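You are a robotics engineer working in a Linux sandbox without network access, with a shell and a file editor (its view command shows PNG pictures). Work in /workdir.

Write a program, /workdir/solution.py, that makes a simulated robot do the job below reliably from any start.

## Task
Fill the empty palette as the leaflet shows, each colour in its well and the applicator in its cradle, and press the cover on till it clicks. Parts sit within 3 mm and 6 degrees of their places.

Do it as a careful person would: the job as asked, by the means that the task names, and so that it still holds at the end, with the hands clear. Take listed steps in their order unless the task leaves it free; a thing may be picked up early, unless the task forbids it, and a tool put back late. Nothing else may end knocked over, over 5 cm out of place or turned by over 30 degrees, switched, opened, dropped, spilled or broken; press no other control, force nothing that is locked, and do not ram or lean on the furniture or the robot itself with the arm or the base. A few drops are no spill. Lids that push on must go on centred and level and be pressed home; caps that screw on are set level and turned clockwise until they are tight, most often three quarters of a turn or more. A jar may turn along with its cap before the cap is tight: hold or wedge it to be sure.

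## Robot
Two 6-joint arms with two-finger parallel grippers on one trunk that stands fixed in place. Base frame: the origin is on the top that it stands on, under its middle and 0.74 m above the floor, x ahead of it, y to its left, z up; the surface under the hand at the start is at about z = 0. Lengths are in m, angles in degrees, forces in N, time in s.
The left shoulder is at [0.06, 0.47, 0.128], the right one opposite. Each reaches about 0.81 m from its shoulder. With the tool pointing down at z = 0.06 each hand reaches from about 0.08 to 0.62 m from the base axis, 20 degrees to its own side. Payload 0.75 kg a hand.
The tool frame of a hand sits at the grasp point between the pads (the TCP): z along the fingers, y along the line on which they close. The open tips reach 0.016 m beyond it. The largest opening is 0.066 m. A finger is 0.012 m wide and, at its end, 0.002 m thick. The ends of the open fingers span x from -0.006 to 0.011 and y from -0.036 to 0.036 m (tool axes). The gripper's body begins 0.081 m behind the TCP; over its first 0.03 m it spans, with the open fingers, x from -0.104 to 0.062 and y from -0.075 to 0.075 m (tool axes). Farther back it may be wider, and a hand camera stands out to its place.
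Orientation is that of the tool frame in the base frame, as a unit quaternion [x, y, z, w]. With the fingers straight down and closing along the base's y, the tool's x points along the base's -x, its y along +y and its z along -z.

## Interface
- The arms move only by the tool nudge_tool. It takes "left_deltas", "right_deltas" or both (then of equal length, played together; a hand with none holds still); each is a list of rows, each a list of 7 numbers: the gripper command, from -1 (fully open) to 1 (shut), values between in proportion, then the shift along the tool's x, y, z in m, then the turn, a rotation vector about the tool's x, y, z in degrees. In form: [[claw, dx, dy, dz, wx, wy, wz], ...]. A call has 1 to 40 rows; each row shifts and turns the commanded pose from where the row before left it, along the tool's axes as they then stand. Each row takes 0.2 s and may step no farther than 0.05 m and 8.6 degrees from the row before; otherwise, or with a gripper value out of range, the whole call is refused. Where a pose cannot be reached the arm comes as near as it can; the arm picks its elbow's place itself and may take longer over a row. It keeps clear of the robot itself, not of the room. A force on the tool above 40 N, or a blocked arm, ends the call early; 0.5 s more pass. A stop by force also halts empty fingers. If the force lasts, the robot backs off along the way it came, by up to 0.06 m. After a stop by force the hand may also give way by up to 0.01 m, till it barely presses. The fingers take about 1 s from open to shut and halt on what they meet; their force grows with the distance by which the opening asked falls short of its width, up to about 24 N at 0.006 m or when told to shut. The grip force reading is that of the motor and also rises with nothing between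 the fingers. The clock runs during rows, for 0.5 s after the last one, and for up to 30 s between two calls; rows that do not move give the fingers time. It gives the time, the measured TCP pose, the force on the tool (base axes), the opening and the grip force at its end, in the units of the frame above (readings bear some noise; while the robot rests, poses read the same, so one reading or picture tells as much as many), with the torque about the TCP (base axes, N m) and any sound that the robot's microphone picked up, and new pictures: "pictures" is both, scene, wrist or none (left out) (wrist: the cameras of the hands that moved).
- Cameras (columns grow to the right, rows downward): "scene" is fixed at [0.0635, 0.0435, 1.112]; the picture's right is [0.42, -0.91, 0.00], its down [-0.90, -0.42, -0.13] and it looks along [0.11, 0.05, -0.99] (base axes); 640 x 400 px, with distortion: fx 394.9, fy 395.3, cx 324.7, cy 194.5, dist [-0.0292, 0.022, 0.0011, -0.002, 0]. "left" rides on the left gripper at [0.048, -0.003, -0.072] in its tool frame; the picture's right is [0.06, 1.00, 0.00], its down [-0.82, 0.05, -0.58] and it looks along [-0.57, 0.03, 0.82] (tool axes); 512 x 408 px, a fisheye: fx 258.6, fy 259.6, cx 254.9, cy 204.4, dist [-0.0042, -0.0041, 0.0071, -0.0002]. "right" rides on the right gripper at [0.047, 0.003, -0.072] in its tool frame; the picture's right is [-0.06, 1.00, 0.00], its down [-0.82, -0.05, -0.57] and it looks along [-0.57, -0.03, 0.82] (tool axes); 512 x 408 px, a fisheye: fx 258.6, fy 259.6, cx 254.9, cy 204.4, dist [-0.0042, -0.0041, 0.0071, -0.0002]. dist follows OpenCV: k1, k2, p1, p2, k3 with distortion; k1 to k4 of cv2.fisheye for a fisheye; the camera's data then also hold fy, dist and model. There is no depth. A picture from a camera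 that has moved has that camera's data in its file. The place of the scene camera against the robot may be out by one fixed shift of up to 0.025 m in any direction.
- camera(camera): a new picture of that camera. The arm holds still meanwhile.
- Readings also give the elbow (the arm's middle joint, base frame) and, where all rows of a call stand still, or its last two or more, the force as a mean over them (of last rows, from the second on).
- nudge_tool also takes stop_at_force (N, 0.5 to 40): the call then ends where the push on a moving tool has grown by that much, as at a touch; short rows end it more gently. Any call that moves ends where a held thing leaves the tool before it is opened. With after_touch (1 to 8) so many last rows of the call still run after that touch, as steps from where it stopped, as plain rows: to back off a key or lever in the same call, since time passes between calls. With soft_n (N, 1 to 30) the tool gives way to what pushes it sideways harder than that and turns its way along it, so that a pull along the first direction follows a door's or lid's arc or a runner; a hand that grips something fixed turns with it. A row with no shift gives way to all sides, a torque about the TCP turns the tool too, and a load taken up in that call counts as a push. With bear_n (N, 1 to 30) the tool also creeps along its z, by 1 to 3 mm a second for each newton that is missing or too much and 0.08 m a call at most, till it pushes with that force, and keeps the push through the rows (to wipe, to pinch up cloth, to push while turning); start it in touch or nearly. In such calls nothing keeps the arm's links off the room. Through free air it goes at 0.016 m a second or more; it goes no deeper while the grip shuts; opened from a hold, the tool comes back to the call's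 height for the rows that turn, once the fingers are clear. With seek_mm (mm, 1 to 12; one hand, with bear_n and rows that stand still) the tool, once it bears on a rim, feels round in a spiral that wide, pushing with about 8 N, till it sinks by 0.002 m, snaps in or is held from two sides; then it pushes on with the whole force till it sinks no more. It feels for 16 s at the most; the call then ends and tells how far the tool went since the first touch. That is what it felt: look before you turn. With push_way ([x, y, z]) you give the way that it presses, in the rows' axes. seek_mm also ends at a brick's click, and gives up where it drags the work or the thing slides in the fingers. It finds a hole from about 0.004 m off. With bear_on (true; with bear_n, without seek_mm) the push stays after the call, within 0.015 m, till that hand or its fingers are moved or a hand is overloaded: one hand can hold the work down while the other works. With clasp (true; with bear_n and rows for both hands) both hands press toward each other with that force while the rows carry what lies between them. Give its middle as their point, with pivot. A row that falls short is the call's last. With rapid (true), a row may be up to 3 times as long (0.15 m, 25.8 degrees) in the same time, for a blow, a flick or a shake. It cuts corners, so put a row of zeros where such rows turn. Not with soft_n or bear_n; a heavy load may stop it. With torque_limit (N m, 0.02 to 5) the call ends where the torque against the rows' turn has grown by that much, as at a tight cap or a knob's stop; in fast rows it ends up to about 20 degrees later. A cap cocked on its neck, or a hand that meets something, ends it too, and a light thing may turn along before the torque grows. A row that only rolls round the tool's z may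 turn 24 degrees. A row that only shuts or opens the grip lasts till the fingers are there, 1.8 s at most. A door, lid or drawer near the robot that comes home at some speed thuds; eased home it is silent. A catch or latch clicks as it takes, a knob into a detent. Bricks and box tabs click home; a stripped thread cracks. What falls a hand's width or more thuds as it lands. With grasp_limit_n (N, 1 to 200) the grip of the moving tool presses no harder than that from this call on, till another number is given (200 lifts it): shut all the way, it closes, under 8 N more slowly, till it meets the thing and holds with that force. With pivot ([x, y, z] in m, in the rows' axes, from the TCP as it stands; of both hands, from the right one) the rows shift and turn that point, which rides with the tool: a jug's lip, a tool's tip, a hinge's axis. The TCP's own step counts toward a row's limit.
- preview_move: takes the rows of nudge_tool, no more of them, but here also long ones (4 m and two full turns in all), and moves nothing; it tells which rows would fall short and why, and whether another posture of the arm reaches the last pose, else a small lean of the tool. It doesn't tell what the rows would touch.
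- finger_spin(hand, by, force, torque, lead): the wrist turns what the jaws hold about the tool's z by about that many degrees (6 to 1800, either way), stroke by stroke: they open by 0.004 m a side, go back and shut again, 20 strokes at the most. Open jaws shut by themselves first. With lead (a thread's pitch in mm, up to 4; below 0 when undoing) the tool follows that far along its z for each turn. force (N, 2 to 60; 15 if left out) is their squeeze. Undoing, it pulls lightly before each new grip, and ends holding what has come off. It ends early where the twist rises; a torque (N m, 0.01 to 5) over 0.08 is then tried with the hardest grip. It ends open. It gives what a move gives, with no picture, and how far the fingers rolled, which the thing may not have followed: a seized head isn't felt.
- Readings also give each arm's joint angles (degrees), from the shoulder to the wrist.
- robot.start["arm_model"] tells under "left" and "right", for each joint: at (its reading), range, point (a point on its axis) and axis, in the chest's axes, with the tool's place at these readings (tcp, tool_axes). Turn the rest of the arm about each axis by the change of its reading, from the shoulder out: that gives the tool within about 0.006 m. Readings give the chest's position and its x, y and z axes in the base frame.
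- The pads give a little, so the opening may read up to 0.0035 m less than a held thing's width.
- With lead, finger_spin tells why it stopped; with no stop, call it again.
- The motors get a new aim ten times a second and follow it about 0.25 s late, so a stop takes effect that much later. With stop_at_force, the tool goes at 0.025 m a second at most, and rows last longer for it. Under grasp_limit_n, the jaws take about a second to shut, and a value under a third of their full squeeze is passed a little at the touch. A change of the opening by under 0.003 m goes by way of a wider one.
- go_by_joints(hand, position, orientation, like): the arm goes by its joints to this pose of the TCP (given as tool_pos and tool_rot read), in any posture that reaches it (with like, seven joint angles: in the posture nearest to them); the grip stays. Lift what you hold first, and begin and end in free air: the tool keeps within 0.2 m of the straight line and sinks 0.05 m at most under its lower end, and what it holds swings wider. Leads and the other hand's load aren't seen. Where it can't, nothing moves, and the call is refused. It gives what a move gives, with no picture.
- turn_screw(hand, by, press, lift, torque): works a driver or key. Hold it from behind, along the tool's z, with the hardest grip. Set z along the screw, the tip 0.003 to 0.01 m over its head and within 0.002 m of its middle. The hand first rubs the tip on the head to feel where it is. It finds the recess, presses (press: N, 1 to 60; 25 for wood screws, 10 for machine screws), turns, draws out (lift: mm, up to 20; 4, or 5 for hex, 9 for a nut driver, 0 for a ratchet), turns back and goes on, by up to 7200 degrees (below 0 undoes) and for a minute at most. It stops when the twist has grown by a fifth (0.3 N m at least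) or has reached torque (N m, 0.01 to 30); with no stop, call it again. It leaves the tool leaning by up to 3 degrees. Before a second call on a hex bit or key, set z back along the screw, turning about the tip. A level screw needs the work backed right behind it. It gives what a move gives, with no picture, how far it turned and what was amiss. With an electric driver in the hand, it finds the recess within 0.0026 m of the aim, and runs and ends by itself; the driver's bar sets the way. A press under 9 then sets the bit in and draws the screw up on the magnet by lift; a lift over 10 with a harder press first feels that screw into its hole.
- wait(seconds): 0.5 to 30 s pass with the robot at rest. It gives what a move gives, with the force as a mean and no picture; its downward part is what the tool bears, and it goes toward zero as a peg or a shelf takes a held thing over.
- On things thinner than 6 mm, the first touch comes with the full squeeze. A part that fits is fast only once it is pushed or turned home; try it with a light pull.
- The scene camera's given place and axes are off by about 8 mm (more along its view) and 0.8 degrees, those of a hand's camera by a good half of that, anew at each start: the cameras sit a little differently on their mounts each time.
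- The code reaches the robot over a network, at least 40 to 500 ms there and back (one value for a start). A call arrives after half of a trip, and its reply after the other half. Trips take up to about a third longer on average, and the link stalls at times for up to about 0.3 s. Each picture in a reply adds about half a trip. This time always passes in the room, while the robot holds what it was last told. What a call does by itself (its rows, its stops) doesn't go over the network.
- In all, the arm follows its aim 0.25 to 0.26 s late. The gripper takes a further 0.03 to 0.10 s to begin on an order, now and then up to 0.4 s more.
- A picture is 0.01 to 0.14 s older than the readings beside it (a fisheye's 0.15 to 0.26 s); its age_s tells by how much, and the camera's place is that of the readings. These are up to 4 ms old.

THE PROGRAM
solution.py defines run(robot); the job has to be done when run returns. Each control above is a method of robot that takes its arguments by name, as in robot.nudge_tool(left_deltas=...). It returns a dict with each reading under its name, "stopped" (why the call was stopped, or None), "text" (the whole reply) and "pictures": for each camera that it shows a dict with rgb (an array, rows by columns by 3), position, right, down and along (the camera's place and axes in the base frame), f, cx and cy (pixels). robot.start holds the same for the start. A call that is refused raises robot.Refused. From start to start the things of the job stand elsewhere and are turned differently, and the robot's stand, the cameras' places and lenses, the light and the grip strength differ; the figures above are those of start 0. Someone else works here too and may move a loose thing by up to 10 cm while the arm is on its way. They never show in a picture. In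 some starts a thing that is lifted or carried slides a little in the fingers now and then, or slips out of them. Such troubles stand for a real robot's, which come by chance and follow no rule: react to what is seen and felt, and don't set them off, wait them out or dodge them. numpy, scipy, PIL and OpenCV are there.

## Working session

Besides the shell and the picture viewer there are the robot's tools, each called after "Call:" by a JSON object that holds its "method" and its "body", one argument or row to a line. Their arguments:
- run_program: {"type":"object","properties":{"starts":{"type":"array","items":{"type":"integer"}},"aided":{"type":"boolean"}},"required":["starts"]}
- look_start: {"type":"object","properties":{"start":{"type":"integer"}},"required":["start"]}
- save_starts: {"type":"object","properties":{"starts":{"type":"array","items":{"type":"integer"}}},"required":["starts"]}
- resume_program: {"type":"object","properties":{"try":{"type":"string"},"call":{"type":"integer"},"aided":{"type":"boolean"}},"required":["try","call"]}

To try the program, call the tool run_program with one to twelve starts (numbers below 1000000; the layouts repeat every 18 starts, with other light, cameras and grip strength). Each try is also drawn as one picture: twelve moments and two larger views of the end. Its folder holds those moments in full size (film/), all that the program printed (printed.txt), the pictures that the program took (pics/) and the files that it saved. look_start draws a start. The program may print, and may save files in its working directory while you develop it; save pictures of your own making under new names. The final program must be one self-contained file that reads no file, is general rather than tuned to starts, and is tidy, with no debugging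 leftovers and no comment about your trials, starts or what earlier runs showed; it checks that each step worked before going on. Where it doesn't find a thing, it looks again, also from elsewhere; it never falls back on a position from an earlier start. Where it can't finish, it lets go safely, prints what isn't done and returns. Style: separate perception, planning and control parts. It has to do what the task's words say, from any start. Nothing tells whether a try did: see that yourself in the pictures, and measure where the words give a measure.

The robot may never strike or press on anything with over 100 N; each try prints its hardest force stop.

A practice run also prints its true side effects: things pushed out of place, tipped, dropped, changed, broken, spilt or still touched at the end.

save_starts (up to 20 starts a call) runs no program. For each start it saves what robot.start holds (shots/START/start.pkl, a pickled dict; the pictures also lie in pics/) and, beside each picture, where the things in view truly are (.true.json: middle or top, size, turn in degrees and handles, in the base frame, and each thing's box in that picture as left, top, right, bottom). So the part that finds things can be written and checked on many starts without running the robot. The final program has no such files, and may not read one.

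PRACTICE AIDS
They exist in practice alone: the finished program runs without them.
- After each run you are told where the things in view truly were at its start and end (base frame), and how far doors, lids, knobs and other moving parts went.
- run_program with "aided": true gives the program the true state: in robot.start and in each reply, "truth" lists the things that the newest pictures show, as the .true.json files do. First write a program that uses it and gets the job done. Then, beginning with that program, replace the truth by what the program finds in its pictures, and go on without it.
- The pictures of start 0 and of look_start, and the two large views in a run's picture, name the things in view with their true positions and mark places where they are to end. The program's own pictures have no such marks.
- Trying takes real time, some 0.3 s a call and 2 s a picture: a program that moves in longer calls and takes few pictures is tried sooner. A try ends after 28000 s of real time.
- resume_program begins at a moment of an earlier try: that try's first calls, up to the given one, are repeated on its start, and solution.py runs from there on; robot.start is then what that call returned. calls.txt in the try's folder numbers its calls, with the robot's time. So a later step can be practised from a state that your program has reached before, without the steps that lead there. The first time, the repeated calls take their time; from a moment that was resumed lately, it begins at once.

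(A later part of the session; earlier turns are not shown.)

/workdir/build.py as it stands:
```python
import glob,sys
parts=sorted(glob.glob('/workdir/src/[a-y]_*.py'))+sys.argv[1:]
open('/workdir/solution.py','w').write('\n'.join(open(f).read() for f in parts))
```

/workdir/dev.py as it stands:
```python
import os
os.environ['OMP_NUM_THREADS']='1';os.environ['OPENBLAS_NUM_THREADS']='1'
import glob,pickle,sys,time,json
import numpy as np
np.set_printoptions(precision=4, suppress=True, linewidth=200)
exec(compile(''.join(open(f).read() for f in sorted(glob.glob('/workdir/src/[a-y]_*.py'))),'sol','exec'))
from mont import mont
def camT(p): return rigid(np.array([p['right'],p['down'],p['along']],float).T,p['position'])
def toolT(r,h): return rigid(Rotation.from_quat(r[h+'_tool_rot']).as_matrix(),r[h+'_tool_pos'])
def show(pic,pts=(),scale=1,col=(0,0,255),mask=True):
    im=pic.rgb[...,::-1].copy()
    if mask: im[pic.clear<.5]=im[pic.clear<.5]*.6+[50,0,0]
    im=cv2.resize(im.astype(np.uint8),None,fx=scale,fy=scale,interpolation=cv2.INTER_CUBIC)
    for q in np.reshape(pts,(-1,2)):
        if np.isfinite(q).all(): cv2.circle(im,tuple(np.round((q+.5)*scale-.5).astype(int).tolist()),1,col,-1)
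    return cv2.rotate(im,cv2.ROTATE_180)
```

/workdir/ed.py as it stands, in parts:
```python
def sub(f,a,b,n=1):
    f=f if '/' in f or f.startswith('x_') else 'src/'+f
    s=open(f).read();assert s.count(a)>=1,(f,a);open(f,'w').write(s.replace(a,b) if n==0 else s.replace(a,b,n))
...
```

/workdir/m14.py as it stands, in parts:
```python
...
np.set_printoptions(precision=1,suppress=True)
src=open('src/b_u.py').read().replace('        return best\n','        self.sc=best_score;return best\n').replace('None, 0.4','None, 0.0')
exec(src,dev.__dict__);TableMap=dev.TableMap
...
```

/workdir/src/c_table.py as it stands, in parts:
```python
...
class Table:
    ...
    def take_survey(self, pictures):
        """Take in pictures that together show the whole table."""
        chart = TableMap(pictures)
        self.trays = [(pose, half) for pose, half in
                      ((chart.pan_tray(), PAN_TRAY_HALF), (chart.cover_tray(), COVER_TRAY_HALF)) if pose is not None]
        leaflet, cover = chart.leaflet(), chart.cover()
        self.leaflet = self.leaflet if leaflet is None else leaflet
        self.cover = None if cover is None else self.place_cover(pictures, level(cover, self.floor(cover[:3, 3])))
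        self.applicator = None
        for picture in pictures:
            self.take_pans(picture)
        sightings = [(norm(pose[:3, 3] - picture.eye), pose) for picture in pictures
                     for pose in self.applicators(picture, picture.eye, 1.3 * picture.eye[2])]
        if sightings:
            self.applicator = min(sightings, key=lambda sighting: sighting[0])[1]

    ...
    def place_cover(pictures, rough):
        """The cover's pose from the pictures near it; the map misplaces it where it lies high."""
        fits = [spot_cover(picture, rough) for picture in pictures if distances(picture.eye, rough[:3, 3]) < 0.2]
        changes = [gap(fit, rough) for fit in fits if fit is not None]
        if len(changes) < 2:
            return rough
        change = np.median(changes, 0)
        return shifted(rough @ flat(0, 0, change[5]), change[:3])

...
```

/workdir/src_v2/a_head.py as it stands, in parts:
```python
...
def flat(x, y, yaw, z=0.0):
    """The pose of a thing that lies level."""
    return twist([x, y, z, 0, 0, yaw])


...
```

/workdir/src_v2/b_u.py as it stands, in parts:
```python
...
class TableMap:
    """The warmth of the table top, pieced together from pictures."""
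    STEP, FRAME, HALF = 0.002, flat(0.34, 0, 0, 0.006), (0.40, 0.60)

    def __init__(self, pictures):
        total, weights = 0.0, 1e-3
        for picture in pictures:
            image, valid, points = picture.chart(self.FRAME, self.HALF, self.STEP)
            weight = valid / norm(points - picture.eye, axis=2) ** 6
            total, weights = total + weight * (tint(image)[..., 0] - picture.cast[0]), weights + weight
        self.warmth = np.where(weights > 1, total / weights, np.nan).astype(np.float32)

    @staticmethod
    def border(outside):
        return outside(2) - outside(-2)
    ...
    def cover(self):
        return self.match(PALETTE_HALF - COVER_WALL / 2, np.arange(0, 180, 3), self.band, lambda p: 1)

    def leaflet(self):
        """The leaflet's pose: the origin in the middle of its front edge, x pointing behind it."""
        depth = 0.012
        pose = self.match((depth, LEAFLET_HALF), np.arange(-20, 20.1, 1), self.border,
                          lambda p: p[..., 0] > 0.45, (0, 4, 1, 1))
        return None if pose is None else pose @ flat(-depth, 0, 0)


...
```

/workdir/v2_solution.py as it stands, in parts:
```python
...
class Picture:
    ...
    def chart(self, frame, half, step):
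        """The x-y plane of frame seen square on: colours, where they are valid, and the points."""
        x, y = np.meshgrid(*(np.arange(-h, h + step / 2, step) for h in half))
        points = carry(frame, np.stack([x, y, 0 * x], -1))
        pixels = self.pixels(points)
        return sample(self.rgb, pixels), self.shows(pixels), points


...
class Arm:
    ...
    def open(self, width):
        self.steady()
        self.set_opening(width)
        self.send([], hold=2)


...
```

```bash
cd /workdir; cat src/d_plan.py src/e_control.py; cat x_cov.py
```

```text
# ----------------------------------------------------------------------------------------------
# Planning
# ----------------------------------------------------------------------------------------------

TILTS, TIPPING_TILTS = (-20, -10, 0, 10, 20, 30), (-35, -30, -20, -10, 0, 10, 20, 30, 40, 45, 50)
# The leans (degrees) at which a pan comes to rest, and how far from each it may safely be let go.
RESTING_LEANS = ((0, 35), (90, 12), (180, 35))
EASY_REACH, LONGEST_REACH = 0.585, 0.594
JOINT_MARGINS = np.radians([[10, 10], [10, 3], [20, 10], [60, 60], [110, 4], [12, 12]]) * [1, -1]
# Points on the gripper's body and on its camera, and on the fingers, in the hand's frame.
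BODY = np.vstack([*(rectangle((0.083, 0.075), 0.025) + [-0.0245, 0, z] for z in (-0.081, -0.14)),
                  grid(0.04, 1, 1) + [-0.0245, 0, -0.081], [(0.062, y, -0.06) for y in (-0.02, 0.02)]])
FINGERS = np.array([(x, y, TIP_Z) for x in (-0.006, 0.006) for y in (-0.035, 0, 0.035)])
WELL_RIMS = WELLS[:, None] + PAN_RADIUS * ring(8) + 0.015 * UP

# Where the hands look at the table from, and where they wait: x, y, yaw and tilt in degrees.
SURVEY = {
    "right": [(0.36, -0.10, 30, -5), (0.32, -0.20, 50, -20), (0.20, -0.20, 90, -20),
              (0.24, -0.28, 80, -20), (0.24, -0.24, 20, -20)],
    "left": [(0.40, 0.42, -40, -20), (0.40, 0.28, 0, -20), (0.36, 0.28, -60, -20), (0.16, 0.20, -40, -20),
             (0.32, 0.20, -50, -20), (0.36, 0.16, -80, -10), (0.32, 0.06, -40, -5)]}
REST = {"right": (0.30, -0.40, 0, 0), "left": (0.30, 0.40, 0, 0)}


def hand_pose(tip, yaw, tilt=0.0):
    """The hand's pose with its fingertips at tip, pointing down and by tilt towards the heading yaw."""
    rotation = (flat(0, 0, yaw) @ twist([0, 0, 0, 0, np.pi - tilt, 0]))[:3, :3]
    return rigid(rotation, tip - TIP_Z * rotation[:, 2])


def high_pose(x, y, yaw, tilt):
    return hand_pose(np.array([x, y, 0.22]), *np.radians([yaw, tilt]))


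def joint_path(calibration, side, origin, goals, step=0.04):
    """Joint readings that lead the hand through the goals, evenly in height, easing into each."""
    path, start = [], calibration.hand(side, origin)
    for goal in goals:
        end = calibration.joints(side, goal)
        count = int(max(norm(gap(goal, start)[:3]) / step, np.abs(end - origin).max() / np.radians(7.5))) + 1
        easing = [0.5, 0.22, 0.07] if count > 1 else [0.3]
        for share in np.r_[np.arange(1, count), count - np.array(easing)] / count:
            joints = origin + share * (end - origin)
            pose = calibration.hand(side, joints)
            pose[2, 3] = start[2, 3] + share * (goal[2, 3] - start[2, 3])
            path.append(calibration.joints(side, pose, joints))
        path.append(end)
        origin, start = end, goal
    return path


@dataclass(frozen=True)
class Grip:
    """Which hand holds a part, and how: see Part for depth and turn."""
    side: str
    tilt: int
    depth: float
    turn: float

    def hand(self, pose):
        tilt = np.radians(self.tilt)
        tip = carry(pose, self.depth * UP) + TIP_HALF_WIDTH * abs(np.sin(tilt)) * UP
        return hand_pose(tip, heading(pose[:3, 0]) + self.turn, tilt)


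@dataclass
class Move:
    """A part's way to its seat, turned there by spin, or to a spot where it is taken anew."""
    cost: float
    grip: Grip
    spin: float
    spot: np.ndarray = None


@dataclass
class Stance:
    """A pose of a hand at a part, and how awkward it is."""
    planner: "Planner"
    side: str
    hand: np.ndarray
    cost: float
    roll: float = 0.0

    @cached_property
    def in_reach(self):
        return all(self.planner.in_reach(self.side, shifted(self.hand, z * UP)) for z in (0, 0.06))


class Planner:
    """Chooses hands, grips, routes and places to look from."""

    def __init__(self, table):
        self.table, self.calibration = table, table.calibration
        self.failed_hands = []

    def in_reach(self, side, hand):
        chain = self.calibration.chains[side]
        if norm(chain.wrist(hand)) > LONGEST_REACH + 0.02:
            return False
        joints = self.calibration.joints(side, hand)
        low, high = (chain.limits + JOINT_MARGINS).T
        met = np.abs(gap(hand, self.calibration.hand(side, joints))).max() < 1e-4
        return met and np.all((low < joints) & (joints < high))

    def has_room(self, side, hand, room, reach=EASY_REACH):
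        """Whether the hand keeps this far from the tall things with its arm not overstretched."""
        return (norm(self.calibration.chains[side].wrist(hand)) < reach
                and self.table.room(carry(hand, np.vstack([BODY, FINGERS]))) > room)

    def stance(self, side, hand, part, opening, edges, field):
        """Rate a pose in which the fingers open or close around a part; wells should show in field."""
        wrist = self.calibration.chains[side].wrist(hand)
        room = self.table.room(carry(hand, BODY)) if norm(wrist) < LONGEST_REACH else 0.0
        if room < 0.004:
            return Stance(self, side, hand, np.inf)
        x, y, z = np.abs(carry(inv(hand), edges) - TIP_Z * UP).T
        tips = hand[2, 3] + TIP_Z * hand[2, 2] - TIP_HALF_WIDTH * abs(hand[2, 0])
        finger_room = np.max([x - TIP_HALF_WIDTH - 0.4 * z, y - opening / 2 - 0.002 - 0.35 * z,
                              part.width / 2 - y, 2.5 * (tips - edges[:, 2])], 0).min(initial=1.0)
        yaw = heading(-hand[:3, 0])
        roll = wrap(yaw - heading(wrist))
        cost = (0.3 * abs(roll) + 2.5 * max(0, (norm(wrist) - 0.54) / 0.05) ** 2
                + 5 * max(0, 1 - finger_room / 0.006) ** 2 + 8 * max(0, 1 - room / 0.03) ** 2)
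        for failed in self.failed_hands:
            if norm(failed[:2, 3] - hand[:2, 3]) < 0.015:
                cost += 5 * max(0, 1 - abs(wrap(yaw - heading(failed[:3, 0]), np.pi)) / 0.8)
        if field is not None:
            rims = carry(inv(shifted(hand, 0.012 * UP)) @ self.table.palette, WELL_RIMS)
            shares = field.shows(field.pixels(rims)).mean(1)
            cost += 0.25 * max(0, 5 - shares.sum()) ** 2 + 1.5 * max(0, 3 - np.sum(shares > 0.6))
        return Stance(self, side, hand, cost, roll)

    def stances(self, part, pose, grip, opening, field=None):
        """Stances at a part all round, by the hand's turn against it."""
        edges = self.table.low_edges(but=pose[:3, 3])
        edges = edges[norm(edges - pose[:3, 3], axis=1) < 0.06]
        turns = ALL_ROUND if part.turns is ALL_ROUND else part.spins
        return [self.stance(grip.side, Grip(grip.side, grip.tilt, grip.depth, turn).hand(pose),
                            part, opening, edges, field) for turn in turns]

    def transfer(self, part, source, target, held, at_hand, seating):
        """The best move straight from source, or from the grip held, to target; or None."""
        fields = {side: self.calibration.field_of_view(side, part.width) for side in SIDES if seating}
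        grips = [held] if held else [Grip(*style, 0.0) for style in product(SIDES, TILTS, part.depths)]
        options = []
        for grip in grips:
            places = self.stances(part, target, grip, part.openings[1], fields.get(grip.side))
            if all(place.cost == np.inf for place in places):
                continue
            picks = [None] if held else self.stances(part, source, grip, part.openings[0])
            extra = 1.0 * (grip.side != at_hand) + 2.0 * (grip.depth != part.depths[0]) + 6.0 * (grip.tilt > 20)
            extra += 0.12 * abs(grip.tilt - part.tilt) if seating else 0.03 * abs(grip.tilt)
            for (pick, turn), spin in product(zip(picks, [held.turn] if held else part.turns), part.spins):
                place = places[round((turn + spin) / (2 * np.pi) * len(places)) % len(places)]
                stances = [place] if held else [pick, place]
                cost = extra + sum(stance.cost for stance in stances) + 0.25 * abs(stances[0].roll - place.roll)
                options.append((cost, grip, turn, spin, stances))
        for cost, grip, turn, spin, stances in sorted(options, key=lambda option: option[0]):
            if cost < np.inf and all(stance.in_reach for stance in stances):
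                return Move(cost, Grip(grip.side, grip.tilt, grip.depth, turn), spin)
        return None

    def free_spots(self, part, near):
        """Poses at which the part could lie with room around it, those handy for both arms first."""
        table, radius = self.table, max(part.half)
        points = np.array(list(product(np.arange(0.12, 0.52, 0.02), np.arange(-0.42, 0.42, 0.02), [0.0])))
        free = norm(points[:, None, :2] - table.low_edges(but=near)[::2, :2], axis=2).min(1) > radius + 0.025
        for pose in (table.palette, table.cover):
            if pose is not None:
                free &= beyond(pose, PALETTE_HALF, points) > radius + 0.03
        reaches = [norm((points - chain.shoulder)[:, :2], axis=1) for chain in self.calibration.chains.values()]
        order = np.argsort(np.maximum(np.max(reaches, 0), 0.53) + 0.1 * norm(points - near, axis=1))
        spots = []
        for point in points[order[free[order]]]:
            if table.room([point]) > radius + 0.06 and all(norm(point - other) > 0.035 for other in spots):
                spots.append(point)
        return [part.resting(flat(*spot[:2], 0)) for spot in spots]

    def relay(self, part, source, held, at_hand):
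        """The best move to a spot from which another move leads to the seat, or None."""
        seat, best = self.table.palette @ part.place, None
        for spot in self.free_spots(part, source[:3, 3])[:12]:
            first = self.transfer(part, source, spot, held, at_hand, seating=False)
            second = first and self.transfer(part, spot, seat, None, None, seating=True)
            if second and (best is None or first.cost + second.cost < best.cost):
                best = Move(first.cost + second.cost, first.grip, first.spin, spot)
                if best.cost < 7:
                    break
        return best

    def move(self, part, source, held, at_hand):
        """The next move that brings a part towards its seat, or None."""
        direct = self.transfer(part, source, self.table.palette @ part.place, held, at_hand, seating=True)
        if direct and direct.cost < 7:
            return direct
        relay = self.relay(part, source, held, at_hand)
        return relay if relay and (direct is None or relay.cost + 1.5 < direct.cost) else direct

    def tipped(self, stray, side, poses, tilt, turns):
        """The grips, with their stances, in which a hand has this tilt at a fallen pan; the best first."""
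        options = []
        for pose in poses:
            edges = self.table.low_edges(but=stray.middle)
            for turn in turns:
                grip = Grip(side, tilt, stray.depth, turn)
                stance = self.stance(side, grip.hand(pose), stray, stray.openings[0], edges, None)
                if stance.cost < np.inf and self.table.headroom(carry(stance.hand, BODY), edges[::3]) > 0.012:
                    options.append((stance.cost, grip, stance))
        return ((grip, stance) for _, grip, stance in sorted(options, key=lambda option: option[0]) if stance.in_reach)

    def righting(self, stray, at_hand):
        """The best move that sets a fallen pan down upright, or at least nearer to that; or None.

        The hand tips it over by taking it at one tilt and letting go of it at another.
        """
        spots, moves = self.free_spots(stray, stray.middle)[:6], []
        for side in SIDES:
            picks = [pick for tilt in TIPPING_TILTS
                     for pick in islice(self.tipped(stray, side, [stray.pose()], tilt, stray.turns), 2)]
            places = [place for tilt in TIPPING_TILTS
                      for place in islice(self.tipped(stray, side, spots, tilt, ALL_ROUND[::2]), bool(picks))]
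            for (grip, pick), (last_grip, place) in product(picks, places):
                motion = place.hand @ inv(pick.hand)
                axis, spot = motion[:3, :3] @ stray.axis, motion @ stray.pose()
                spot[2, 3] = self.table.floor(spot[:3, 3]) + resting_height(axis)
                lean = np.degrees(np.arccos(np.clip(axis[2], -1, 1)))
                outcome = min(rest / 9 + ((lean - rest) / play) ** 4 for rest, play in RESTING_LEANS)
                extra = 1.0 * (side != at_hand) + ((grip.tilt + 10) / 35) ** 2 + (last_grip.tilt / 45) ** 2
                moves.append(Move(pick.cost + place.cost + outcome + extra, grip, 0.0, spot))
        return min(moves, key=lambda move: move.cost, default=None)

    def route(self, side, joints, goal, load):
        """Joint readings that lead to the hand pose goal clear of all things, with the points load in hand."""
        start, points = self.calibration.hand(side, joints), np.vstack([BODY, FINGERS, *load])
        shoulder = self.calibration.chains[side].shoulder

        def room(hand):
            return self.table.room(carry(hand, points))

        def raised(hand, height):
            return shifted(hand, max(0.0, height - carry(hand, points)[:, 2].min()) * UP)

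        def drawn_in(hand):
            out = (hand[:3, 3] - shoulder) * [1, 1, 0]
            return shifted(hand, 0.34 * unit(out) - out)

        routes = []
        for height, early, late in product((0.04, 0.07, 0.11) if load else (0.06, 0.11), (0, 1), (0, 1)):
            first, last = raised(start, height), raised(goal, height)
            stops = [start, first, *[drawn_in(first)] * early, *[drawn_in(last)] * late, last]
            stops = [stop for before, stop in zip(stops, stops[1:])
                     if min(np.abs(gap(stop, other)).max() for other in (before, goal)) > 0.003]
            path = joint_path(self.calibration, side, joints, [*stops, goal])
            routes.append((min(room(self.calibration.hand(side, step)) for step in path), path))
            if routes[-1][0] > min(0.02, room(start), room(goal)) - 0.003:
                return path
        return max(routes, key=lambda route: route[0])[1]

    def survey(self, side, repeat):
        """Poses that show a side of the table; each repeat looks from a little elsewhere."""
        return [high_pose(x - 0.015 * min(repeat, 2), y, yaw + 12 * np.sin(2 * repeat), tilt)
                for x, y, yaw, tilt in SURVEY[side]]

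    def lookouts(self, side, point, ways):
        """Poses that show a point; ways gives for each the height and the heading against the arm's."""
        out = (point - self.calibration.chains[side].shoulder) * [1, 1, 0]
        for height, turn in ways:
            for back in np.arange(0.02, 0.2, 0.02):
                tip = point * [1, 1, 0] - back * unit(out) + height * UP
                hand = hand_pose(tip, heading(out) + np.radians(turn))
                if self.has_room(side, hand, 0.03) and self.in_reach(side, hand):
                    yield hand
                    break

    def stepped_back(self, side, hand, height):
        """A pose above and, as far as there is room, behind hand: it shows the same spot at a slant."""
        behind = unit(hand[:3, 0] * [1, 1, 0])
        for back in (0.09, 0.07, 0.05, 0.03):
            pose = shifted(hand, back * behind + height * UP)
            if self.has_room(side, pose, 0.012, LONGEST_REACH) and self.in_reach(side, pose):
                return pose
        return shifted(hand, height * UP)

    def inspections(self, side, hand, point):
        """Up to three poses, turned much like hand, that show a point at a slant from different sides."""
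        yaw, options = heading(-hand[:3, 0]), []
        for turn, bearing in product(np.radians(np.arange(-90, 91, 15)), np.radians([0, -75, 75])):
            eye = carry(flat(*point[:2], yaw + turn + bearing), (-0.11, 0, 0))
            pose = hand_pose(carry(flat(*eye[:2], yaw + turn), (0.045, 0, point[2] + 0.03)), yaw + turn)
            if self.has_room(side, pose, 0.015):
                options.append((0.02 * abs(turn) + 0.01 * abs(bearing), eye, pose))
        eyes = []
        while options and len(eyes) < 3:
            merits = [min((norm(eye - other) for other in eyes), default=0) - cost for cost, eye, _ in options]
            _, eye, pose = options.pop(np.argmax(merits))
            if self.in_reach(side, pose):
                eyes.append(eye)
                yield pose

    def close_ups(self, side, point):
        """Poses that show a point from above and from several sides."""
        above = list(self.lookouts(side, point, [(0.08, 0)]))
        return above + [pose for hand in above for pose in self.inspections(side, hand, point)]

    def reading_poses(self):
        """Poses of the right hand that show the leaflet's drawing of the palette."""
        leaflet = self.table.leaflet
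        for back, aside, tilt in ((0.06, 0, 42), (0.07, -0.04, 42), (0.08, 0.04, 45), (0.10, -0.02, 50)):
            tip = carry(leaflet, (-back, aside - DRAWING_MIDDLE[0], 0.14))
            hand = hand_pose(tip, heading(leaflet[:3, 0]), np.radians(tilt))
            if self.in_reach("right", hand):
                yield hand

    def nearer_side(self, point):
        return min(SIDES, key=lambda side: norm(point - self.calibration.chains[side].shoulder))

# ----------------------------------------------------------------------------------------------
# Control
# ----------------------------------------------------------------------------------------------

class Setback(Exception):
    """A step did not work out; it can be tried again."""


class Arm:
    """Moves one hand by true poses, making up for the play that friction gives each joint.

    A joint rests at its command plus sag, less play in the direction in which it last moved.
    Both are learnt from the readings as the arm works.
    """
    PLAY = np.radians([0.3, 0.7, 0.55, 0.15, 0.15, 0.4])
    USUAL_SAG = np.radians([0, 0.5, 0, 0, 0.3, 0])
    LEVERS = np.array([0.5, 0.5, 0.35, 0.15, 0.15, 0.08])

    def __init__(self, robot, side, calibration):
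        self.robot, self.side, self.calibration = robot, side, calibration
        self.chain = calibration.chains[side]
        self.sounds = []
        self.take(robot.start)
        self.command = self.joints.copy()
        self.sag, self.play, self.way = np.zeros(6), self.PLAY.copy(), np.zeros(6)
        self.claw = -1.0

    def take(self, reply):
        self.reply = reply
        self.sounds += [line for line in reply.get("text", "").splitlines() if line.startswith("heard")]
        read = np.radians(reply[f"{self.side}_joint angles"])[TURNING_JOINTS]
        self.joints = read + 0.25 * (self.chain.inverse(read_tool(reply, self.side), read) - read)

    @property
    def hand(self):
        return self.calibration.hand(self.side, self.joints)

    @property
    def opening(self):
        return self.reply[f"{self.side}_opening"]

    def heard(self, sound):
        return any(sound in line for line in self.sounds)

    def send(self, commands, hold=0, **options):
        """Command these joint angles one after the other, then stand still for hold rows.

        A stop, or a row that falls short, leaves the robot's aim where the arm has got to.
        """
        rows, aim = [], self.chain.forward(self.command)
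        for command in commands:
            goal = self.chain.forward(command)
            step = untwist(inv(aim) @ goal)
            count = int(max(norm(step[:3]) / 0.048, norm(step[3:]) / np.radians(8.4))) + 1
            for left in range(count, 0, -1):
                step = untwist(inv(aim) @ goal) / left
                rows.append([self.claw, *step[:3].tolist(), *np.degrees(step[3:]).tolist()])
                aim = aim @ twist(step)
        rows += [[self.claw, 0, 0, 0, 0, 0, 0]] * hold
        for first in range(0, len(rows), 40):
            extra = options if first + 40 >= len(rows) else {}
            self.take(self.robot.nudge_tool(**{f"{self.side}_deltas": rows[first:first + 40]}, **extra))
            if self.reply["stopped"]:
                self.command, self.way, self.sag = self.joints.copy(), np.zeros(6), self.USUAL_SAG.copy()
                raise Setback(f"the {self.side} arm was stopped: {self.reply['stopped']}")
            if "out of reach" in self.reply["text"]:
                self.command, self.way = self.joints - self.sag, np.zeros(6)
                raise Setback(f"the {self.side} arm falls short of its aim")
        if len(commands):
            self.command = np.array(commands[-1])

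    def follow(self, path, free=True, **options):
        """Lead the joints through a list of wanted readings; free tells that nothing will be touched."""
        start, previous, way = self.joints, self.joints, self.way
        command, commands, driven = self.command, [], np.zeros(6, bool)
        for joints in path:
            moving = np.abs(joints - previous) * self.LEVERS > 0.0004
            way = np.where(moving, np.sign(joints - previous), way)
            command = np.where(moving, joints - self.sag + way * self.play, command)
            previous, driven = np.where(moving, joints, previous), driven | moving
            commands.append(command)
        self.send(commands, **options)
        if free:
            self.learn(way, driven, np.abs(self.joints - start).max() < np.radians(4))
        self.way = way

    def learn(self, way, driven, short):
        surprise = driven * (self.joints - self.command - self.sag + way * self.play)
        turned_back = short & (way == -self.way) & (self.PLAY > np.radians(0.2))
        play = np.clip(self.play - 0.25 * turned_back * way * surprise, 0.6 * self.PLAY, 2 * self.PLAY)
        self.sag += np.array([1, 1, 0.9, 0.7, 0.7, 1]) * (surprise + way * (play - self.play))
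        self.play = play

    def path(self, *goals, step=0.04):
        return joint_path(self.calibration, self.side, self.joints, goals, step)

    def go(self, goal, within, tries=3, step=0.01):
        """Bring the hand to a nearby goal through free air, to within a distance if it can."""
        for _ in range(tries):
            error = gap(goal, self.hand)
            if norm(error[:3]) < within and norm(error[3:]) < 0.008 + 5 * within:
                break
            self.follow(self.path(goal, step=step))

    def lower(self, goal):
        """Move gently towards a goal, perhaps into contact."""
        self.follow(self.path(goal, step=0.005), free=False, hold=1)

    def steady(self):
        """Take the strain off the joints, or they creep when the fingers shake the arm."""
        self.send([self.joints - self.sag])
        self.way = np.zeros(6)

    def push(self, depth):
        """Aim the hand further down, against whatever holds it up."""
        deeper = self.calibration.joints(self.side, shifted(self.hand, -depth * UP), self.joints)
        self.send([self.command + deeper - self.joints], hold=2)

    def rise(self, height):
        self.follow(self.path(shifted(self.hand, height * UP), step=0.012))

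    def view(self, path):
        """Follow a path and take a picture at rest."""
        self.follow(path, hold=2, pictures="wrist")
        return View(self.side, self.reply["pictures"][self.side], self.joints, self.opening)

    def set_opening(self, width):
        """The fingers go to this opening with the next move."""
        self.claw = float(np.clip(1 - 2 * width / FULL_OPENING, -1, 1))

    def close(self, squeeze):
        self.steady()
        self.claw = 1.0
        self.send([], hold=3, grasp_limit_n=squeeze)

    def open(self, width):
        self.steady()
        self.set_opening(width)
        self.send([], hold=2)

# practice harness: whole job, the applicator and the cover let go of on the way
RNG=[None];DROP=[None];DONE={};raise_later=[]
def _armed(s,r,part,*a):
    if not isinstance(part,(PanPart,StrayPan)) and DONE.get(part.name,0)<2:
        DONE[part.name]=DONE.get(part.name,0)+1;DROP[0]=[int(RNG[0].uniform(*((8,17) if DONE[part.name]==1 else (0,9)))),part]
wrapm(Job,'pick',_armed)
_pi=Job.let_go
def _lg(self,note): DROP[0]=None;_pi(self,note)
Job.let_go=_lg
class Rb:
    def __init__(s,r): s.r=r;s.start=r.start;s.Refused=r.Refused
    def nudge_tool(s,**k):
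        part=None
        if DROP[0]:
            key=[n for n in k if n.endswith('deltas')][0];rows=k[key];n,p=DROP[0]
            if n<len(rows):
                part=p;DROP[0]=None;rows=[list(r) for r in rows]+[[1,0,0,0,0,0,0] for _ in range(max(0,n+9-len(rows)))]
                for r in rows[n:n+3]: r[0]=1-2*(p.width+.008)/FULL_OPENING
                k[key]=rows[:40]
            else: DROP[0][0]-=len(rows)
        r=s.r.nudge_tool(**k)
        if part:
            t=[t for t in r.get('truth') or [] if t['name']==tname(part)];m=f"DROPPED {part.name} row {n} of {len(rows)} {[(x['centre'],x['tilt']) for x in t]}";print(m);SETB.append(m)
            if 'pictures' not in k: raise_later.append(1)
        return r
_go=Arm.go
def go(self,*a,**k):
    _go(self,*a,**k)
    if raise_later: raise_later.clear();JOB[0].check_load()
Arm.go=go
_run2=run
def run(robot):
    RNG[0]=np.random.default_rng(int(abs(np.sum(robot.start['left_tool_pos'])+np.sum(robot.start['right_wrist_force']))*1e5));_run2(Rb(robot))
```

```bash
cd /workdir; cat > /tmp/e.py <<'EOF'
from ed import *
sub('src/b_u.py','''    """The warmth of the table top, pieced together from pictures."""
    STEP, FRAME, HALF = 0.002, flat(0.34, 0, 0, 0.006), (0.40, 0.60)

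    def __init__(self, pictures):
        total, weights = 0.0, 1e-3
''','''    """The warmth of the table at some height, pieced together from pictures."""
    STEP, HALF = 0.002, (0.40, 0.60)

    def __init__(self, pictures, height):
        self.frame = flat(0.34, 0, 0, height)
        total, weights = 0.0, 1e-3
''')
s=open('src/b_u.py').read().replace('self.FRAME','self.frame');open('src/b_u.py','w').write(s)
sub('src/c_table.py','''        chart = TableMap(pictures)
''','''        chart = TableMap(pictures, 0.006)
''')
sub('src/c_table.py','''        leaflet, cover = chart.leaflet(), chart.cover()
''','''        leaflet, cover = chart.leaflet(), TableMap(pictures, 0.02).cover()
''')
sub('src/c_table.py','''the map misplaces it where it lies high."""''','''the map gives it only roughly."""''')
EOF
python /tmp/e.py; cat src/a_head.py | sed -n 1,110p; cat src/c_tparts.py; cat x_log.py x_slog.py
```

```text
"""Fill an eyeshadow palette as its leaflet shows, add the applicator and press the cover on.

The arms are soft and their readings are off by centimetres, so every grasp and every placing is
steered by the hand cameras. The palette doubles as the target on which the arms are calibrated.

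Parts: geometry, the kit's dimensions, perception, planning, control, the job.
Lengths are in metres; angles are in radians unless a name or comment says degrees.
"""
from dataclasses import dataclass
from functools import cached_property
from itertools import islice, product

import cv2
import numpy as np
from scipy.ndimage import gaussian_filter1d
from scipy.optimize import linear_sum_assignment
from scipy.spatial.transform import Rotation

# ----------------------------------------------------------------------------------------------
# Geometry
# ----------------------------------------------------------------------------------------------

UP = np.array([0.0, 0.0, 1.0])
inv = np.linalg.inv
norm = np.linalg.norm


def rigid(rotation=None, position=(0, 0, 0)):
    pose = np.eye(4)
    if rotation is not None:
        left, _, right = np.linalg.svd(rotation)
        pose[:3, :3] = left @ right
    pose[:3, 3] = position
    return pose


def twist(vector):
    """The pose with shift vector[:3] and rotation vector vector[3:]."""
    pose = np.eye(4)
    pose[:3, :3] = cv2.Rodrigues(np.array(vector[3:6], float))[0]
    pose[:3, 3] = vector[:3]
    return pose


def untwist(pose):
    return np.r_[pose[:3, 3], Rotation.from_matrix(pose[:3, :3]).as_rotvec()]


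def flat(x, y, yaw, z=0.0):
    """The pose of a thing that lies level."""
    return twist([x, y, z, 0, 0, yaw])


def shifted(pose, shift):
    return twist([*shift, 0, 0, 0]) @ pose


def carry(pose, points):
    return np.asarray(points, float) @ pose[:3, :3].T + pose[:3, 3]


def gap(goal, pose):
    """Shift and rotation vector, in base axes, that lead from pose to goal."""
    turn = Rotation.from_matrix(goal[:3, :3] @ pose[:3, :3].T).as_rotvec()
    return np.r_[goal[:3, 3] - pose[:3, 3], turn]


def far_apart(pose, other):
    """Whether two sightings of a thing differ, seen from above, by more than the cameras' errors."""
    return norm(gap(pose, other) * [1, 1, 0, 0, 0, 0.05]) > 0.015


def heading(vector):
    return np.arctan2(vector[1], vector[0])


def wrap(angle, period=2 * np.pi):
    return (angle + period / 2) % period - period / 2


def level(pose, z):
    """The pose laid flat at height z."""
    return flat(*pose[:2, 3], heading(pose[:3, 0]), z)


def unit(vectors):
    return vectors / (norm(vectors, axis=-1, keepdims=True) + 1e-12)


def facing(axis):
    """A pose at the origin whose z is this axis."""
    across = unit(np.cross(axis, [1.0, 2.0, 0.5]))
    return rigid(np.c_[across, np.cross(axis, across), axis])


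def ring(count):
    angles = np.arange(count) * 2 * np.pi / count
    return np.c_[np.cos(angles), np.sin(angles), np.zeros(count)]


def grid(step, nx, ny, nz=0):
    """Points around the origin, so many steps to either side along each axis."""
    return step * np.array(list(product(*(range(-n, n + 1) for n in (nx, ny, nz)))), float)


def along(start, end, shares):
    return np.asarray(start, float) + np.outer(shares, np.subtract(end, start))


def at_height(eye, point, z):

# ----------------------------------------------------------------------------------------------
# Perception: the parts to be fitted
# ----------------------------------------------------------------------------------------------

ALL_ROUND = np.radians(np.arange(0, 360, 15))
BOTH_WAYS = ALL_ROUND[::12]


class Part:
    """A part: how it is held, where it belongs and how it is seen.

    place        its pose in the palette's frame
    spins        turns about the vertical that leave it looking the same
    turns        headings of the hand against it
    half         half its length and width
    foot         the height of its underside, and
    depths       those of the fingertips (the best first), over the origin of its frame
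    width        the opening that the fingers read when they hold it
    openings     those for taking it and for letting it go
    squeeze      the most force (N) with which it is held
    tilt         the hand's tilt (degrees) at which it is seated most surely
    pick_looks   the heights over the grasp from which it is looked at, and
    place_looks  those over its seat
    stray        stands in for it while it has fallen over

    spot finds it in a picture, refine and refine_held sharpen a pose of it lying or in the
    fingers, and misfit is above one for a pose, against its place, that does not count as seated.
    """

    def __init__(self, table):
        self.table = table
        self.stray = None

    def outline(self, pose):
        return carry(pose, rectangle(self.half, 0.015) + self.foot * UP)

    def resting(self, pose):
        """The pose lowered onto whatever is under it."""
        return level(pose, self.table.floor(pose[:3, 3]) - self.foot)

    def hides(self, pose):
        """Points around what the part hides from the camera."""
        return self.outline(pose)

    def note_dropped(self, pose):
        self.note_loose(self.resting(pose))


class PanPart(Part):
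    spins = turns = ALL_ROUND
    half, foot, depths = (PAN_RADIUS, PAN_RADIUS), -PAN_HEIGHT, (-0.0085, -0.006)
    width, openings, squeeze, tilt = 0.0285, (0.047, 0.037), 200, -20
    pick_looks, place_looks = (0.055, 0.022), (0.021, 0.009)

    def __init__(self, table, well, shade):
        super().__init__(table)
        self.well, self.shade, self.name = well, shade, f"the {shade} pan"
        self.place = rigid(None, WELLS[well] + SEATED_TOP * UP)
        self.pan, self.tries, self.searched = None, 0, []

    def pose(self):
        pan = self.table.pan_of(self.shade)
        self.pan = pan or self.pan
        return None if pan is None else rigid(None, pan.top)

    def spot(self, picture):
        self.table.take_pans(picture)
        return self.pose()

    def refine(self, picture, pose):
        fitted, support = fit_disc(picture, pose)
        return fitted if support > 0.4 else None

    refine_held = refine

    def hides(self, pose):
        return carry(pose, np.vstack([PAN_RADIUS * ring(16) + z * UP for z in (0, self.foot)]))

    def see_seated(self, pictures):
        return fit_seated_disc(pictures)

    def misfit(self, pose):
        """A pan caught on the rim of its well leans, and its top is higher."""
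        return max(norm(pose[:2, 3]) / 0.0025, (norm(pose[:2, 2]) / 0.08 + pose[2, 3] / 0.0011) / 2)

    def note_taken(self):
        self.table.pans = [pan for pan in self.table.pans if pan is not self.pan]

    def note_loose(self, pose):
        self.table.contents[self.well] = None
        self.pan = Pan(pose[:3, 3].copy(), self.pan.sightings)
        self.table.pans.append(self.pan)

    def note_try(self):
        """A pan that takes many tries may have been knocked askew."""
        self.tries += 1
        if self.pan and not self.stray and self.tries % 4 == 0:
            self.note_dropped(rigid(None, self.pan.top))

    def note_dropped(self, pose):
        self.note_taken()
        self.stray = StrayPan(self, pose)

    def note_seated(self):
        self.table.contents[self.well] = self.shade


class StrayPan(Part):
    """A pan that has fallen, until it lies upright again. Its axis points from its middle to its powder."""
    half, width, squeeze = PanPart.half, PanPart.width, PanPart.squeeze
    foot, openings, pick_looks = -0.011, (0.047, 0.047), (0.055, 0.025)

    def __init__(self, part, pose):
        super().__init__(part.table)
        self.name, self.shade, self.searched = part.name, part.shade, part.searched
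        self.others = self.table.tops() - PAN_HEIGHT / 2 * UP
        self.middle, self.axis = self.resting(pose)[:3, 3], UP

    @property
    def turns(self):
        return ALL_ROUND if norm(self.axis[:2]) < 0.2 else BOTH_WAYS

    @property
    def depth(self):
        return max(-0.004 - 0.004 * norm(self.axis[:2]), self.table.floor(self.middle) + 0.002 - self.middle[2])

    def pose(self):
        return flat(*self.middle[:2], heading(self.axis), self.middle[2])

    def resting(self, pose):
        return rigid(pose[:3, :3], super().resting(pose)[:3, 3])

    def likely_places(self, pictures, tiles):
        """Where the pictures suggest that it lies, the likeliest first; places searched in vain lose rank."""
        pan, places = self.table.pan_of(self.shade), []
        upright = [pan.top - PAN_HEIGHT / 2 * UP] if pan else []
        fallen = self.table.fallen_pans(pictures, tiles, self.others)
        for place in upright + self.table.blocked_wells(pictures) + fallen:
            if distances(place, places) > 0.015:
                places.append(place)
        ranks = [rank + 8 * sum(distances(other, place) < 0.015 for other in self.searched)
                 for rank, place in enumerate(places)]
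        return [places[index] for index in np.argsort(ranks)]

    def recognise(self, pictures, around):
        """Take in close pictures of a place; tells whether it lies there.

        The fainter its edges, the better its faces must match. On its edge, the way that it was
        last known to face settles a doubt about which face is which.
        """
        if len(pictures) < 2:
            return False
        edges = [Edges(picture) for picture in pictures]
        score, middle, axis = fit_lie(edges, around, self.table.lowest_floor(around))
        front, back = (face_costs(pictures, middle, way * axis, self.shade) for way in (1, -1))
        costs = np.vstack([front, back[:, ::-1]])
        if len(costs) < 2 or costs.mean(0).min() > min(7.5, 50 * (score - 0.125)):
            return False
        if norm(self.others - middle, axis=1).min(initial=1) < 0.010:
            return False
        turned = costs[:, 1].mean() + 2 * axis[:2] @ self.axis[:2] < costs[:, 0].mean()
        self.middle, self.axis = middle, -axis if turned else axis
        self.table.pans = [pan for pan in self.table.pans if distances(pan.top, middle) > 0.018]
        self.searched.clear()
        return True

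    def spot(self, picture):
        return self.pose()

    def refine(self, picture, pose):
        score, middle, _ = best_lie([Edges(picture)], pose[:3, 3] + grid(0.0007, 10, 10), self.axis[None],
                                    self.table.lowest_floor(self.middle))
        return rigid(pose[:3, :3], middle) if score > 0.02 else None

    def refine_held(self, picture, pose):
        return None

    def note_taken(self):
        pass

    def note_loose(self, pose):
        self.middle, self.axis = pose[:3, 3], (pose @ inv(self.pose()))[:3, :3] @ self.axis


class ApplicatorPart(Part):
    name, place = "the applicator", rigid(None, CRADLE + CRADLE_AXIS_Z * UP)
    spins = turns = BOTH_WAYS
    half, foot, depths = (APPLICATOR_LENGTH / 2, APPLICATOR_RADIUS), -APPLICATOR_RADIUS, (-0.004,)
    width, openings, squeeze, tilt = 0.008, (0.024, 0.015), 15, -10
    pick_looks, place_looks = (0.060, 0.025), (0.022, 0.010)

    def pose(self):
        return self.table.applicator

    def spot(self, picture):
        before = self.table.applicator
        around = picture.eye if before is None else before[:3, 3]
        poses = self.table.applicators(picture, around, 0.2)
        if not poses:
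            return None
        pose = min(poses, key=lambda pose: norm(pose[:3, 3] - around))
        turned = before is not None and pose[:3, 0] @ before[:3, 0] < 0
        self.table.applicator = pose @ flat(0, 0, np.pi * turned)
        return self.table.applicator

    def refine(self, picture, pose):
        return self.spot(picture)

    def refine_held(self, picture, pose):
        slide = slide_of_handle(picture, pose)
        return None if slide is None else pose @ flat(slide, 0, 0)

    def see_seated(self, pictures):
        seen = [(*pose[:2, 3], wrap(heading(pose[:3, 0]), np.pi)) for picture in pictures
                for pose in find_handles(picture, np.zeros(3), 0.08)]
        return flat(*np.median(seen, 0)) if seen else None

    def misfit(self, pose):
        return max(norm(pose[:2, 3]) / 0.0024, abs(pose[1, 0]) / 0.04)

    def note_taken(self):
        self.table.applicator = None

    def note_loose(self, pose):
        self.table.applicator = pose

    def note_seated(self):
        self.table.applicator = self.table.palette @ self.place


class CoverPart(Part):
    name, place = "the cover", rigid(None, COVER_SEAT_Z * UP)
    spins, turns = BOTH_WAYS, ALL_ROUND
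    half, foot, depths = PALETTE_HALF, 0.0, (0.024,)
    width, openings, squeeze, tilt = 0.021, (0.04, 0.04), 200, 0
    pick_looks, place_looks = (0.105, 0.045), (0.033, 0.017)

    def pose(self):
        return self.table.cover

    def spot(self, picture):
        """One picture can only confirm the cover where it was, for palette and tray look much like it."""
        return spot_cover(picture, self.table.cover)

    def refine(self, picture, pose):
        return fit_cover(picture, pose, [0.004] * 3 + [0.03] * 3, (0.008, 0.003))

    def refine_held(self, picture, pose):
        return fit_cover(picture, pose, [0.001] * 3 + [0.05] * 3, (0.012, 0.006, 0.003))

    def hides(self, pose):
        return carry(pose, np.vstack([KNOB_RADIUS * ring(12) + z * UP for z in (COVER_HEIGHT, KNOB_TOP)]))

    def note_taken(self):
        self.table.cover = None

    def note_loose(self, pose):
        self.table.cover = pose

    def note_dropped(self, pose):
        self.table.cover = None

    def note_seated(self):
        self.table.cover = self.table.palette @ self.place

import pickle,sys,time,traceback
np.set_printoptions(precision=1, suppress=True, linewidth=220)
LOG=[];MM=np.array([1e3,1e3,1e3,57.3,57.3,57.3]);JOB=[];TRUE={};NOW=[0]
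def note(**k): LOG.append(k)
def caller(n=3):
    f=sys._getframe(2);names=[]
    while f and len(names)<n:
        if f.f_code.co_name not in('view_from','<lambda>','<listcomp>','follow','persist','_w','w','do','run','send'): names.append(f.f_code.co_name)
        f=f.f_back
    return '<'.join(names)
_send=Arm.send
def send(self,commands,hold=0,**o):
    try: _send(self,commands,hold,**o)
    finally:
        NOW[0]=self.reply['t']
        for t in self.reply.get('truth') or []: TRUE[t['name']]=t
        note(kind='send',tag=caller(),side=self.side,cmd=self.command.copy(),q=self.joints.copy(),sag=self.sag.copy(),play=self.play.copy(),opts=o,hand=self.hand,reply={k:v for k,v in self.reply.items() if k!='pictures'})
        h=[l for l in self.reply['text'].splitlines() if l.startswith('heard')]
        if h: print('   ',NOW[0],h)
Arm.send=send
_view=Arm.view
def view(self,path):
    v=_view(self,path);c=self.calibration;j=JOB[0]
    note(kind='look',n=sum(e['kind']=='look' for e in LOG),tag=caller(2),t=self.reply['t'],side=self.side,shot={**v.shot,'rgb':cv2.imencode('.png',v.shot['rgb'])[1]},hand=self.hand,mount=c.mounts[self.side],cast=c.casts[self.side],q=self.joints.copy(),opening=self.opening,truth=self.reply.get('truth'),state=c.state.copy(),filled=j.table.filled,in_hand=j.load and j.load.in_hand.copy())
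    return v
Arm.view=view
def nlook(): return sum(e['kind']=='look' for e in LOG)-1
def wrapm(cls,name,after):
    f=getattr(cls,name)
    def _w(self,*a,**k):
        r=f(self,*a,**k);after(self,r,*a,**k);return r
    setattr(cls,name,_w)
wrapm(Job,'__init__',lambda s,r,*a:JOB.append(s))
def _mv(s,m,part,src,held,side):
    print(f'\n[{NOW[0]:.0f}s #{nlook()}] {part.name} at',src[:3,3]*1e3,None if m is None else f'{m.grip.side} t{m.grip.tilt} d{m.grip.depth*1e3} turn{np.degrees(m.grip.turn):.0f} spin{np.degrees(m.spin):.0f} c{m.cost:.1f}'+('' if m.spot is None else f' spot{m.spot[:2,3]*1e3}'),'held' if held else '')
wrapm(Planner,'move',_mv)
for C in (PanPart,ApplicatorPart,CoverPart):
    wrapm(C,'refine',lambda s,r,p,pose,*a:r is None and print('    refine FAILED'))
    wrapm(C,'refine_held',lambda s,r,p,pose:print('    held FAILED') if r is None else print('    held',untwist(inv(JOB[0].arm.hand)@r)[:3]*1e3,'d',f'{norm(gap(r,pose)[:3])*1e3:.1f}',end=' '))
    if C is not CoverPart: wrapm(C,'see_seated',lambda s,r,p:print(f'    seated #{nlook()}',None if r is None else f'{untwist(r)*MM} {s.misfit(r):.2f}',truth_rel(s)))
def truth_rel(part):
    n={'the applicator':'double-ended applicator','the cover':'clear palette cover'}.get(part.name) or part.shade+' eyeshadow pan'
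    if n not in TRUE or 'empty palette' not in TRUE: return ''
    t,p=TRUE[n],TRUE['empty palette'];e=carry(inv(flat(*p['centre'][:2],np.radians(p['yaw']))),t['centre'])-part.place[:3,3]
    return f"TRUE {e[:2]*1e3} {t['foot_top_z']} tilt {t['tilt']}"
_tp=Job.see_palette
def tp(self,view,search=False):
    b=self.table.palette;r=_tp(self,view,search)
    if r is None:
        if not search: print(f'    #{nlook()} no palette')
    elif self.table.leaflet is not None:
        if norm(gap(r,b)[:3])>.0015: print('    pal',gap(r,b)*MM,'post',gap(self.table.palette,b)[[0,1,5]]*[1e3,1e3,57])
        if self.load and not search and tname(self.load.part) in TRUE:
            t,p=TRUE[tname(self.load.part)],TRUE['empty palette'];c=np.array([*t['centre'][:2],t['foot_top_z'][0]-self.load.part.foot])
            print(' true',carry(inv(self.arm.hand)@r@inv(flat(*p['centre'][:2],np.radians(p['yaw']))),c)*1e3,'tilt',t['tilt'])
    return r
Job.see_palette=tp
def tname(part): return {'the applicator':'double-ended applicator','the cover':'clear palette cover'}.get(part.name) or part.shade+' eyeshadow pan'
_tri=triangulate
def triangulate(e1,p1,e2,p2):
    r=_tri(e1,p1,e2,p2);sl=lambda e,p:norm((p-e)[:2])/(e-p)[2];print(f'    tri dz {(r-p2)[2]*1e3:.1f} slopes {sl(e1,p1):.2f} {sl(e2,p2):.2f}');return r
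_low=Arm.lower
def low(self,g):
    _low(self,g)
    if sys._getframe(1).f_code.co_name=='press_cover': print('    landed',gap(self.hand,g)*MM)
Arm.lower=low
wrapm(Arm,'push',lambda s,r,d:print('    push z',f'{s.hand[2,3]*1e3:.1f}',s.reply[s.side+'_wrist_force'],[ (t['centre'],t['tilt'],t['yaw']) for t in s.reply.get('truth') or [] if t['name'] in('clear palette cover','empty palette')]))
GOAL=[None]
wrapm(Arm,'go',lambda s,r,g,*a,**k:GOAL.__setitem__(0,g))
_close=Arm.close
def close(self,sq):
    e=gap(GOAL[0],self.hand);h=self.hand;_close(self,sq);print('    grasp err',e[:3]*1e3,'crept',gap(self.hand,h)[:3]*1e3,'opening',self.opening)
Arm.close=close
for nm in('press_in','press_cover'):
    def mk(f):
        def w(self,hand,*a):
            e=gap(self.arm.hand,hand)[:3]*1e3
            try: return f(self,hand,*a)
            finally: print('    hover',e,'pressed',gap(self.arm.hand,hand)*MM,self.arm.reply[self.arm.side+'_wrist_force'])
        return w
    setattr(Job,nm,mk(getattr(Job,nm)))
wrapm(Job,'survey',lambda s,r:print('survey',NOW[0],'pal',untwist(s.table.palette)[[0,1,5]]*[1e3,1e3,57.3],'pans',len(s.table.pans),[n for n in SHADES if s.table.pan_of(n) is None and n not in s.table.contents],'trays',len(s.table.trays),[x is not None for x in (s.table.leaflet,s.table.cover,s.table.applicator)]))
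SETB=[]
def _si(self,m): Exception.__init__(self,m);SETB.append(f'{NOW[0]:.0f}s #{nlook()} {m[:110]}')
Setback.__init__=_si
_run=run
def run(robot):
    note(kind='start',start=robot.start);t0=time.process_time()
    try: _run(robot)
    except Exception: traceback.print_exc(file=sys.stdout)
    finally:
        print(' '*3000+'\n'+'SETBACKS',*SETB,sep='\n  ');print('END t',NOW[0],'cpu',time.process_time()-t0,'looks',nlook(),'sends',sum(e['kind']=='send' for e in LOG));pickle.dump(LOG,open('log.pkl','wb'))

LAST=[None]
_fl=fit_lie
def fit_lie(*a):
    r=_fl(*a);LAST[0]=r;return r
def _rec(s,r,pics,around):
    if len(pics)<2: print('  recognise: few pictures');return
    sc,m,ax=LAST[0];t=TRUE.get(tname(s));f,b=(face_costs(pics,m,w*ax,s.shade) for w in (1,-1));cs=np.vstack([f,b[:,::-1]])
    print(f'  recognise #{nlook()} n{len(pics)} {s.shade} {r} score {sc:.2f} at',m*1e3,'from',(m-around)*1e3,f'axis {np.degrees(np.arccos(ax[2])):.0f} costs {len(cs)} {len(cs) and cs.mean(0)} lean {np.degrees(np.arccos(np.clip(s.axis[2],-1,1))):.0f}','TRUE',t and ((m-t['centre'])*1e3,t['tilt']))
    note(kind='rec',n=nlook(),count=len(pics),poses=[p.pose for p in pics],around=around,shade=s.shade,truth=t,state=JOB[0].calibration.state.copy(),filled=s.table.filled,fit=LAST[0],others=s.others)
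wrapm(StrayPan,'recognise',_rec)
_bl=best_lie
def best_lie(*a):
    r=_bl(*a);LAST.append(r);del LAST[1:-1];return r
wrapm(StrayPan,'refine',lambda s,r,p,pose:print(f'    stray refine {LAST[-1][0]:.2f}',(LAST[-1][1]-pose[:3,3])*1e3))
def _lp(s,r,*a):
    t=TRUE.get(tname(s));print('  likely',len(r),'rank',t and [i for i,p in enumerate(r) if distances(p,t['centre'])<.014][:1],[(p*1e3).round().astype(int).tolist() for p in r[:6]])
wrapm(StrayPan,'likely_places',_lp)
def _ri(s,m,st,side):
    if m is None: print('  righting None');return
    h=m.spot@inv(st.pose())@m.grip.hand(st.pose());ax=(m.spot@inv(st.pose()))[:3,:3]@st.axis
    print(f'  righting {m.grip.side} tilt {m.grip.tilt} -> {np.degrees(np.arccos(-h[2,2])):.0f} lean {np.degrees(np.arccos(st.axis[2])):.0f} -> {np.degrees(np.arccos(np.clip(ax[2],-1,1))):.0f} d{m.grip.depth*1e3:.1f} c{m.cost:.1f} spot',m.spot[:3,3]*1e3)
wrapm(Planner,'righting',_ri)
```

```bash
cd /workdir; python build.py; cat vl.py; ls -d */ | head -30; ls tries 2>/dev/null | head -200 | tr '\n' ' '; find . -name log.pkl | wc -l
```

```text
from dev import *
def load(run):
    L=pickle.load(open(glob.glob(f'/workdir/runs/{run}*/log.pkl')[0],'rb'))
    for e in L:
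        if e['kind']=='look' and e['shot']['rgb'].ndim<3: e['shot']['rgb']=cv2.imdecode(e['shot']['rgb'],1)
    return L
def looks(run): return [e for e in load(run) if e['kind']=='look']
def picof(e,mask=True):
    p=Picture(e['shot'],e['hand']@e['mount'],e.get('cast',DECK_TINT))
    if mask: p.hide_fingers(e['hand'],e['opening'])
    return p
if __name__=='__main__':
    L=looks(sys.argv[1]);ims=[]
    idx=eval(sys.argv[2]) if len(sys.argv)>2 else range(len(L))
    for i in idx:
        if i>=len(L):break
        e=L[i];im=show(picof(e),mask=False);cv2.putText(im,f"{i} {e['tag']}",(5,20),0,.6,(0,255,255),2);ims.append(im)
    mont(ims,int(sys.argv[3]) if len(sys.argv)>3 else 4,float(sys.argv[4]) if len(sys.argv)>4 else 0.8,'v/a.png')
pics/
runs/
shots/
src/
src_old/
src_v1/
src_v2/
start0/
v/
68
```

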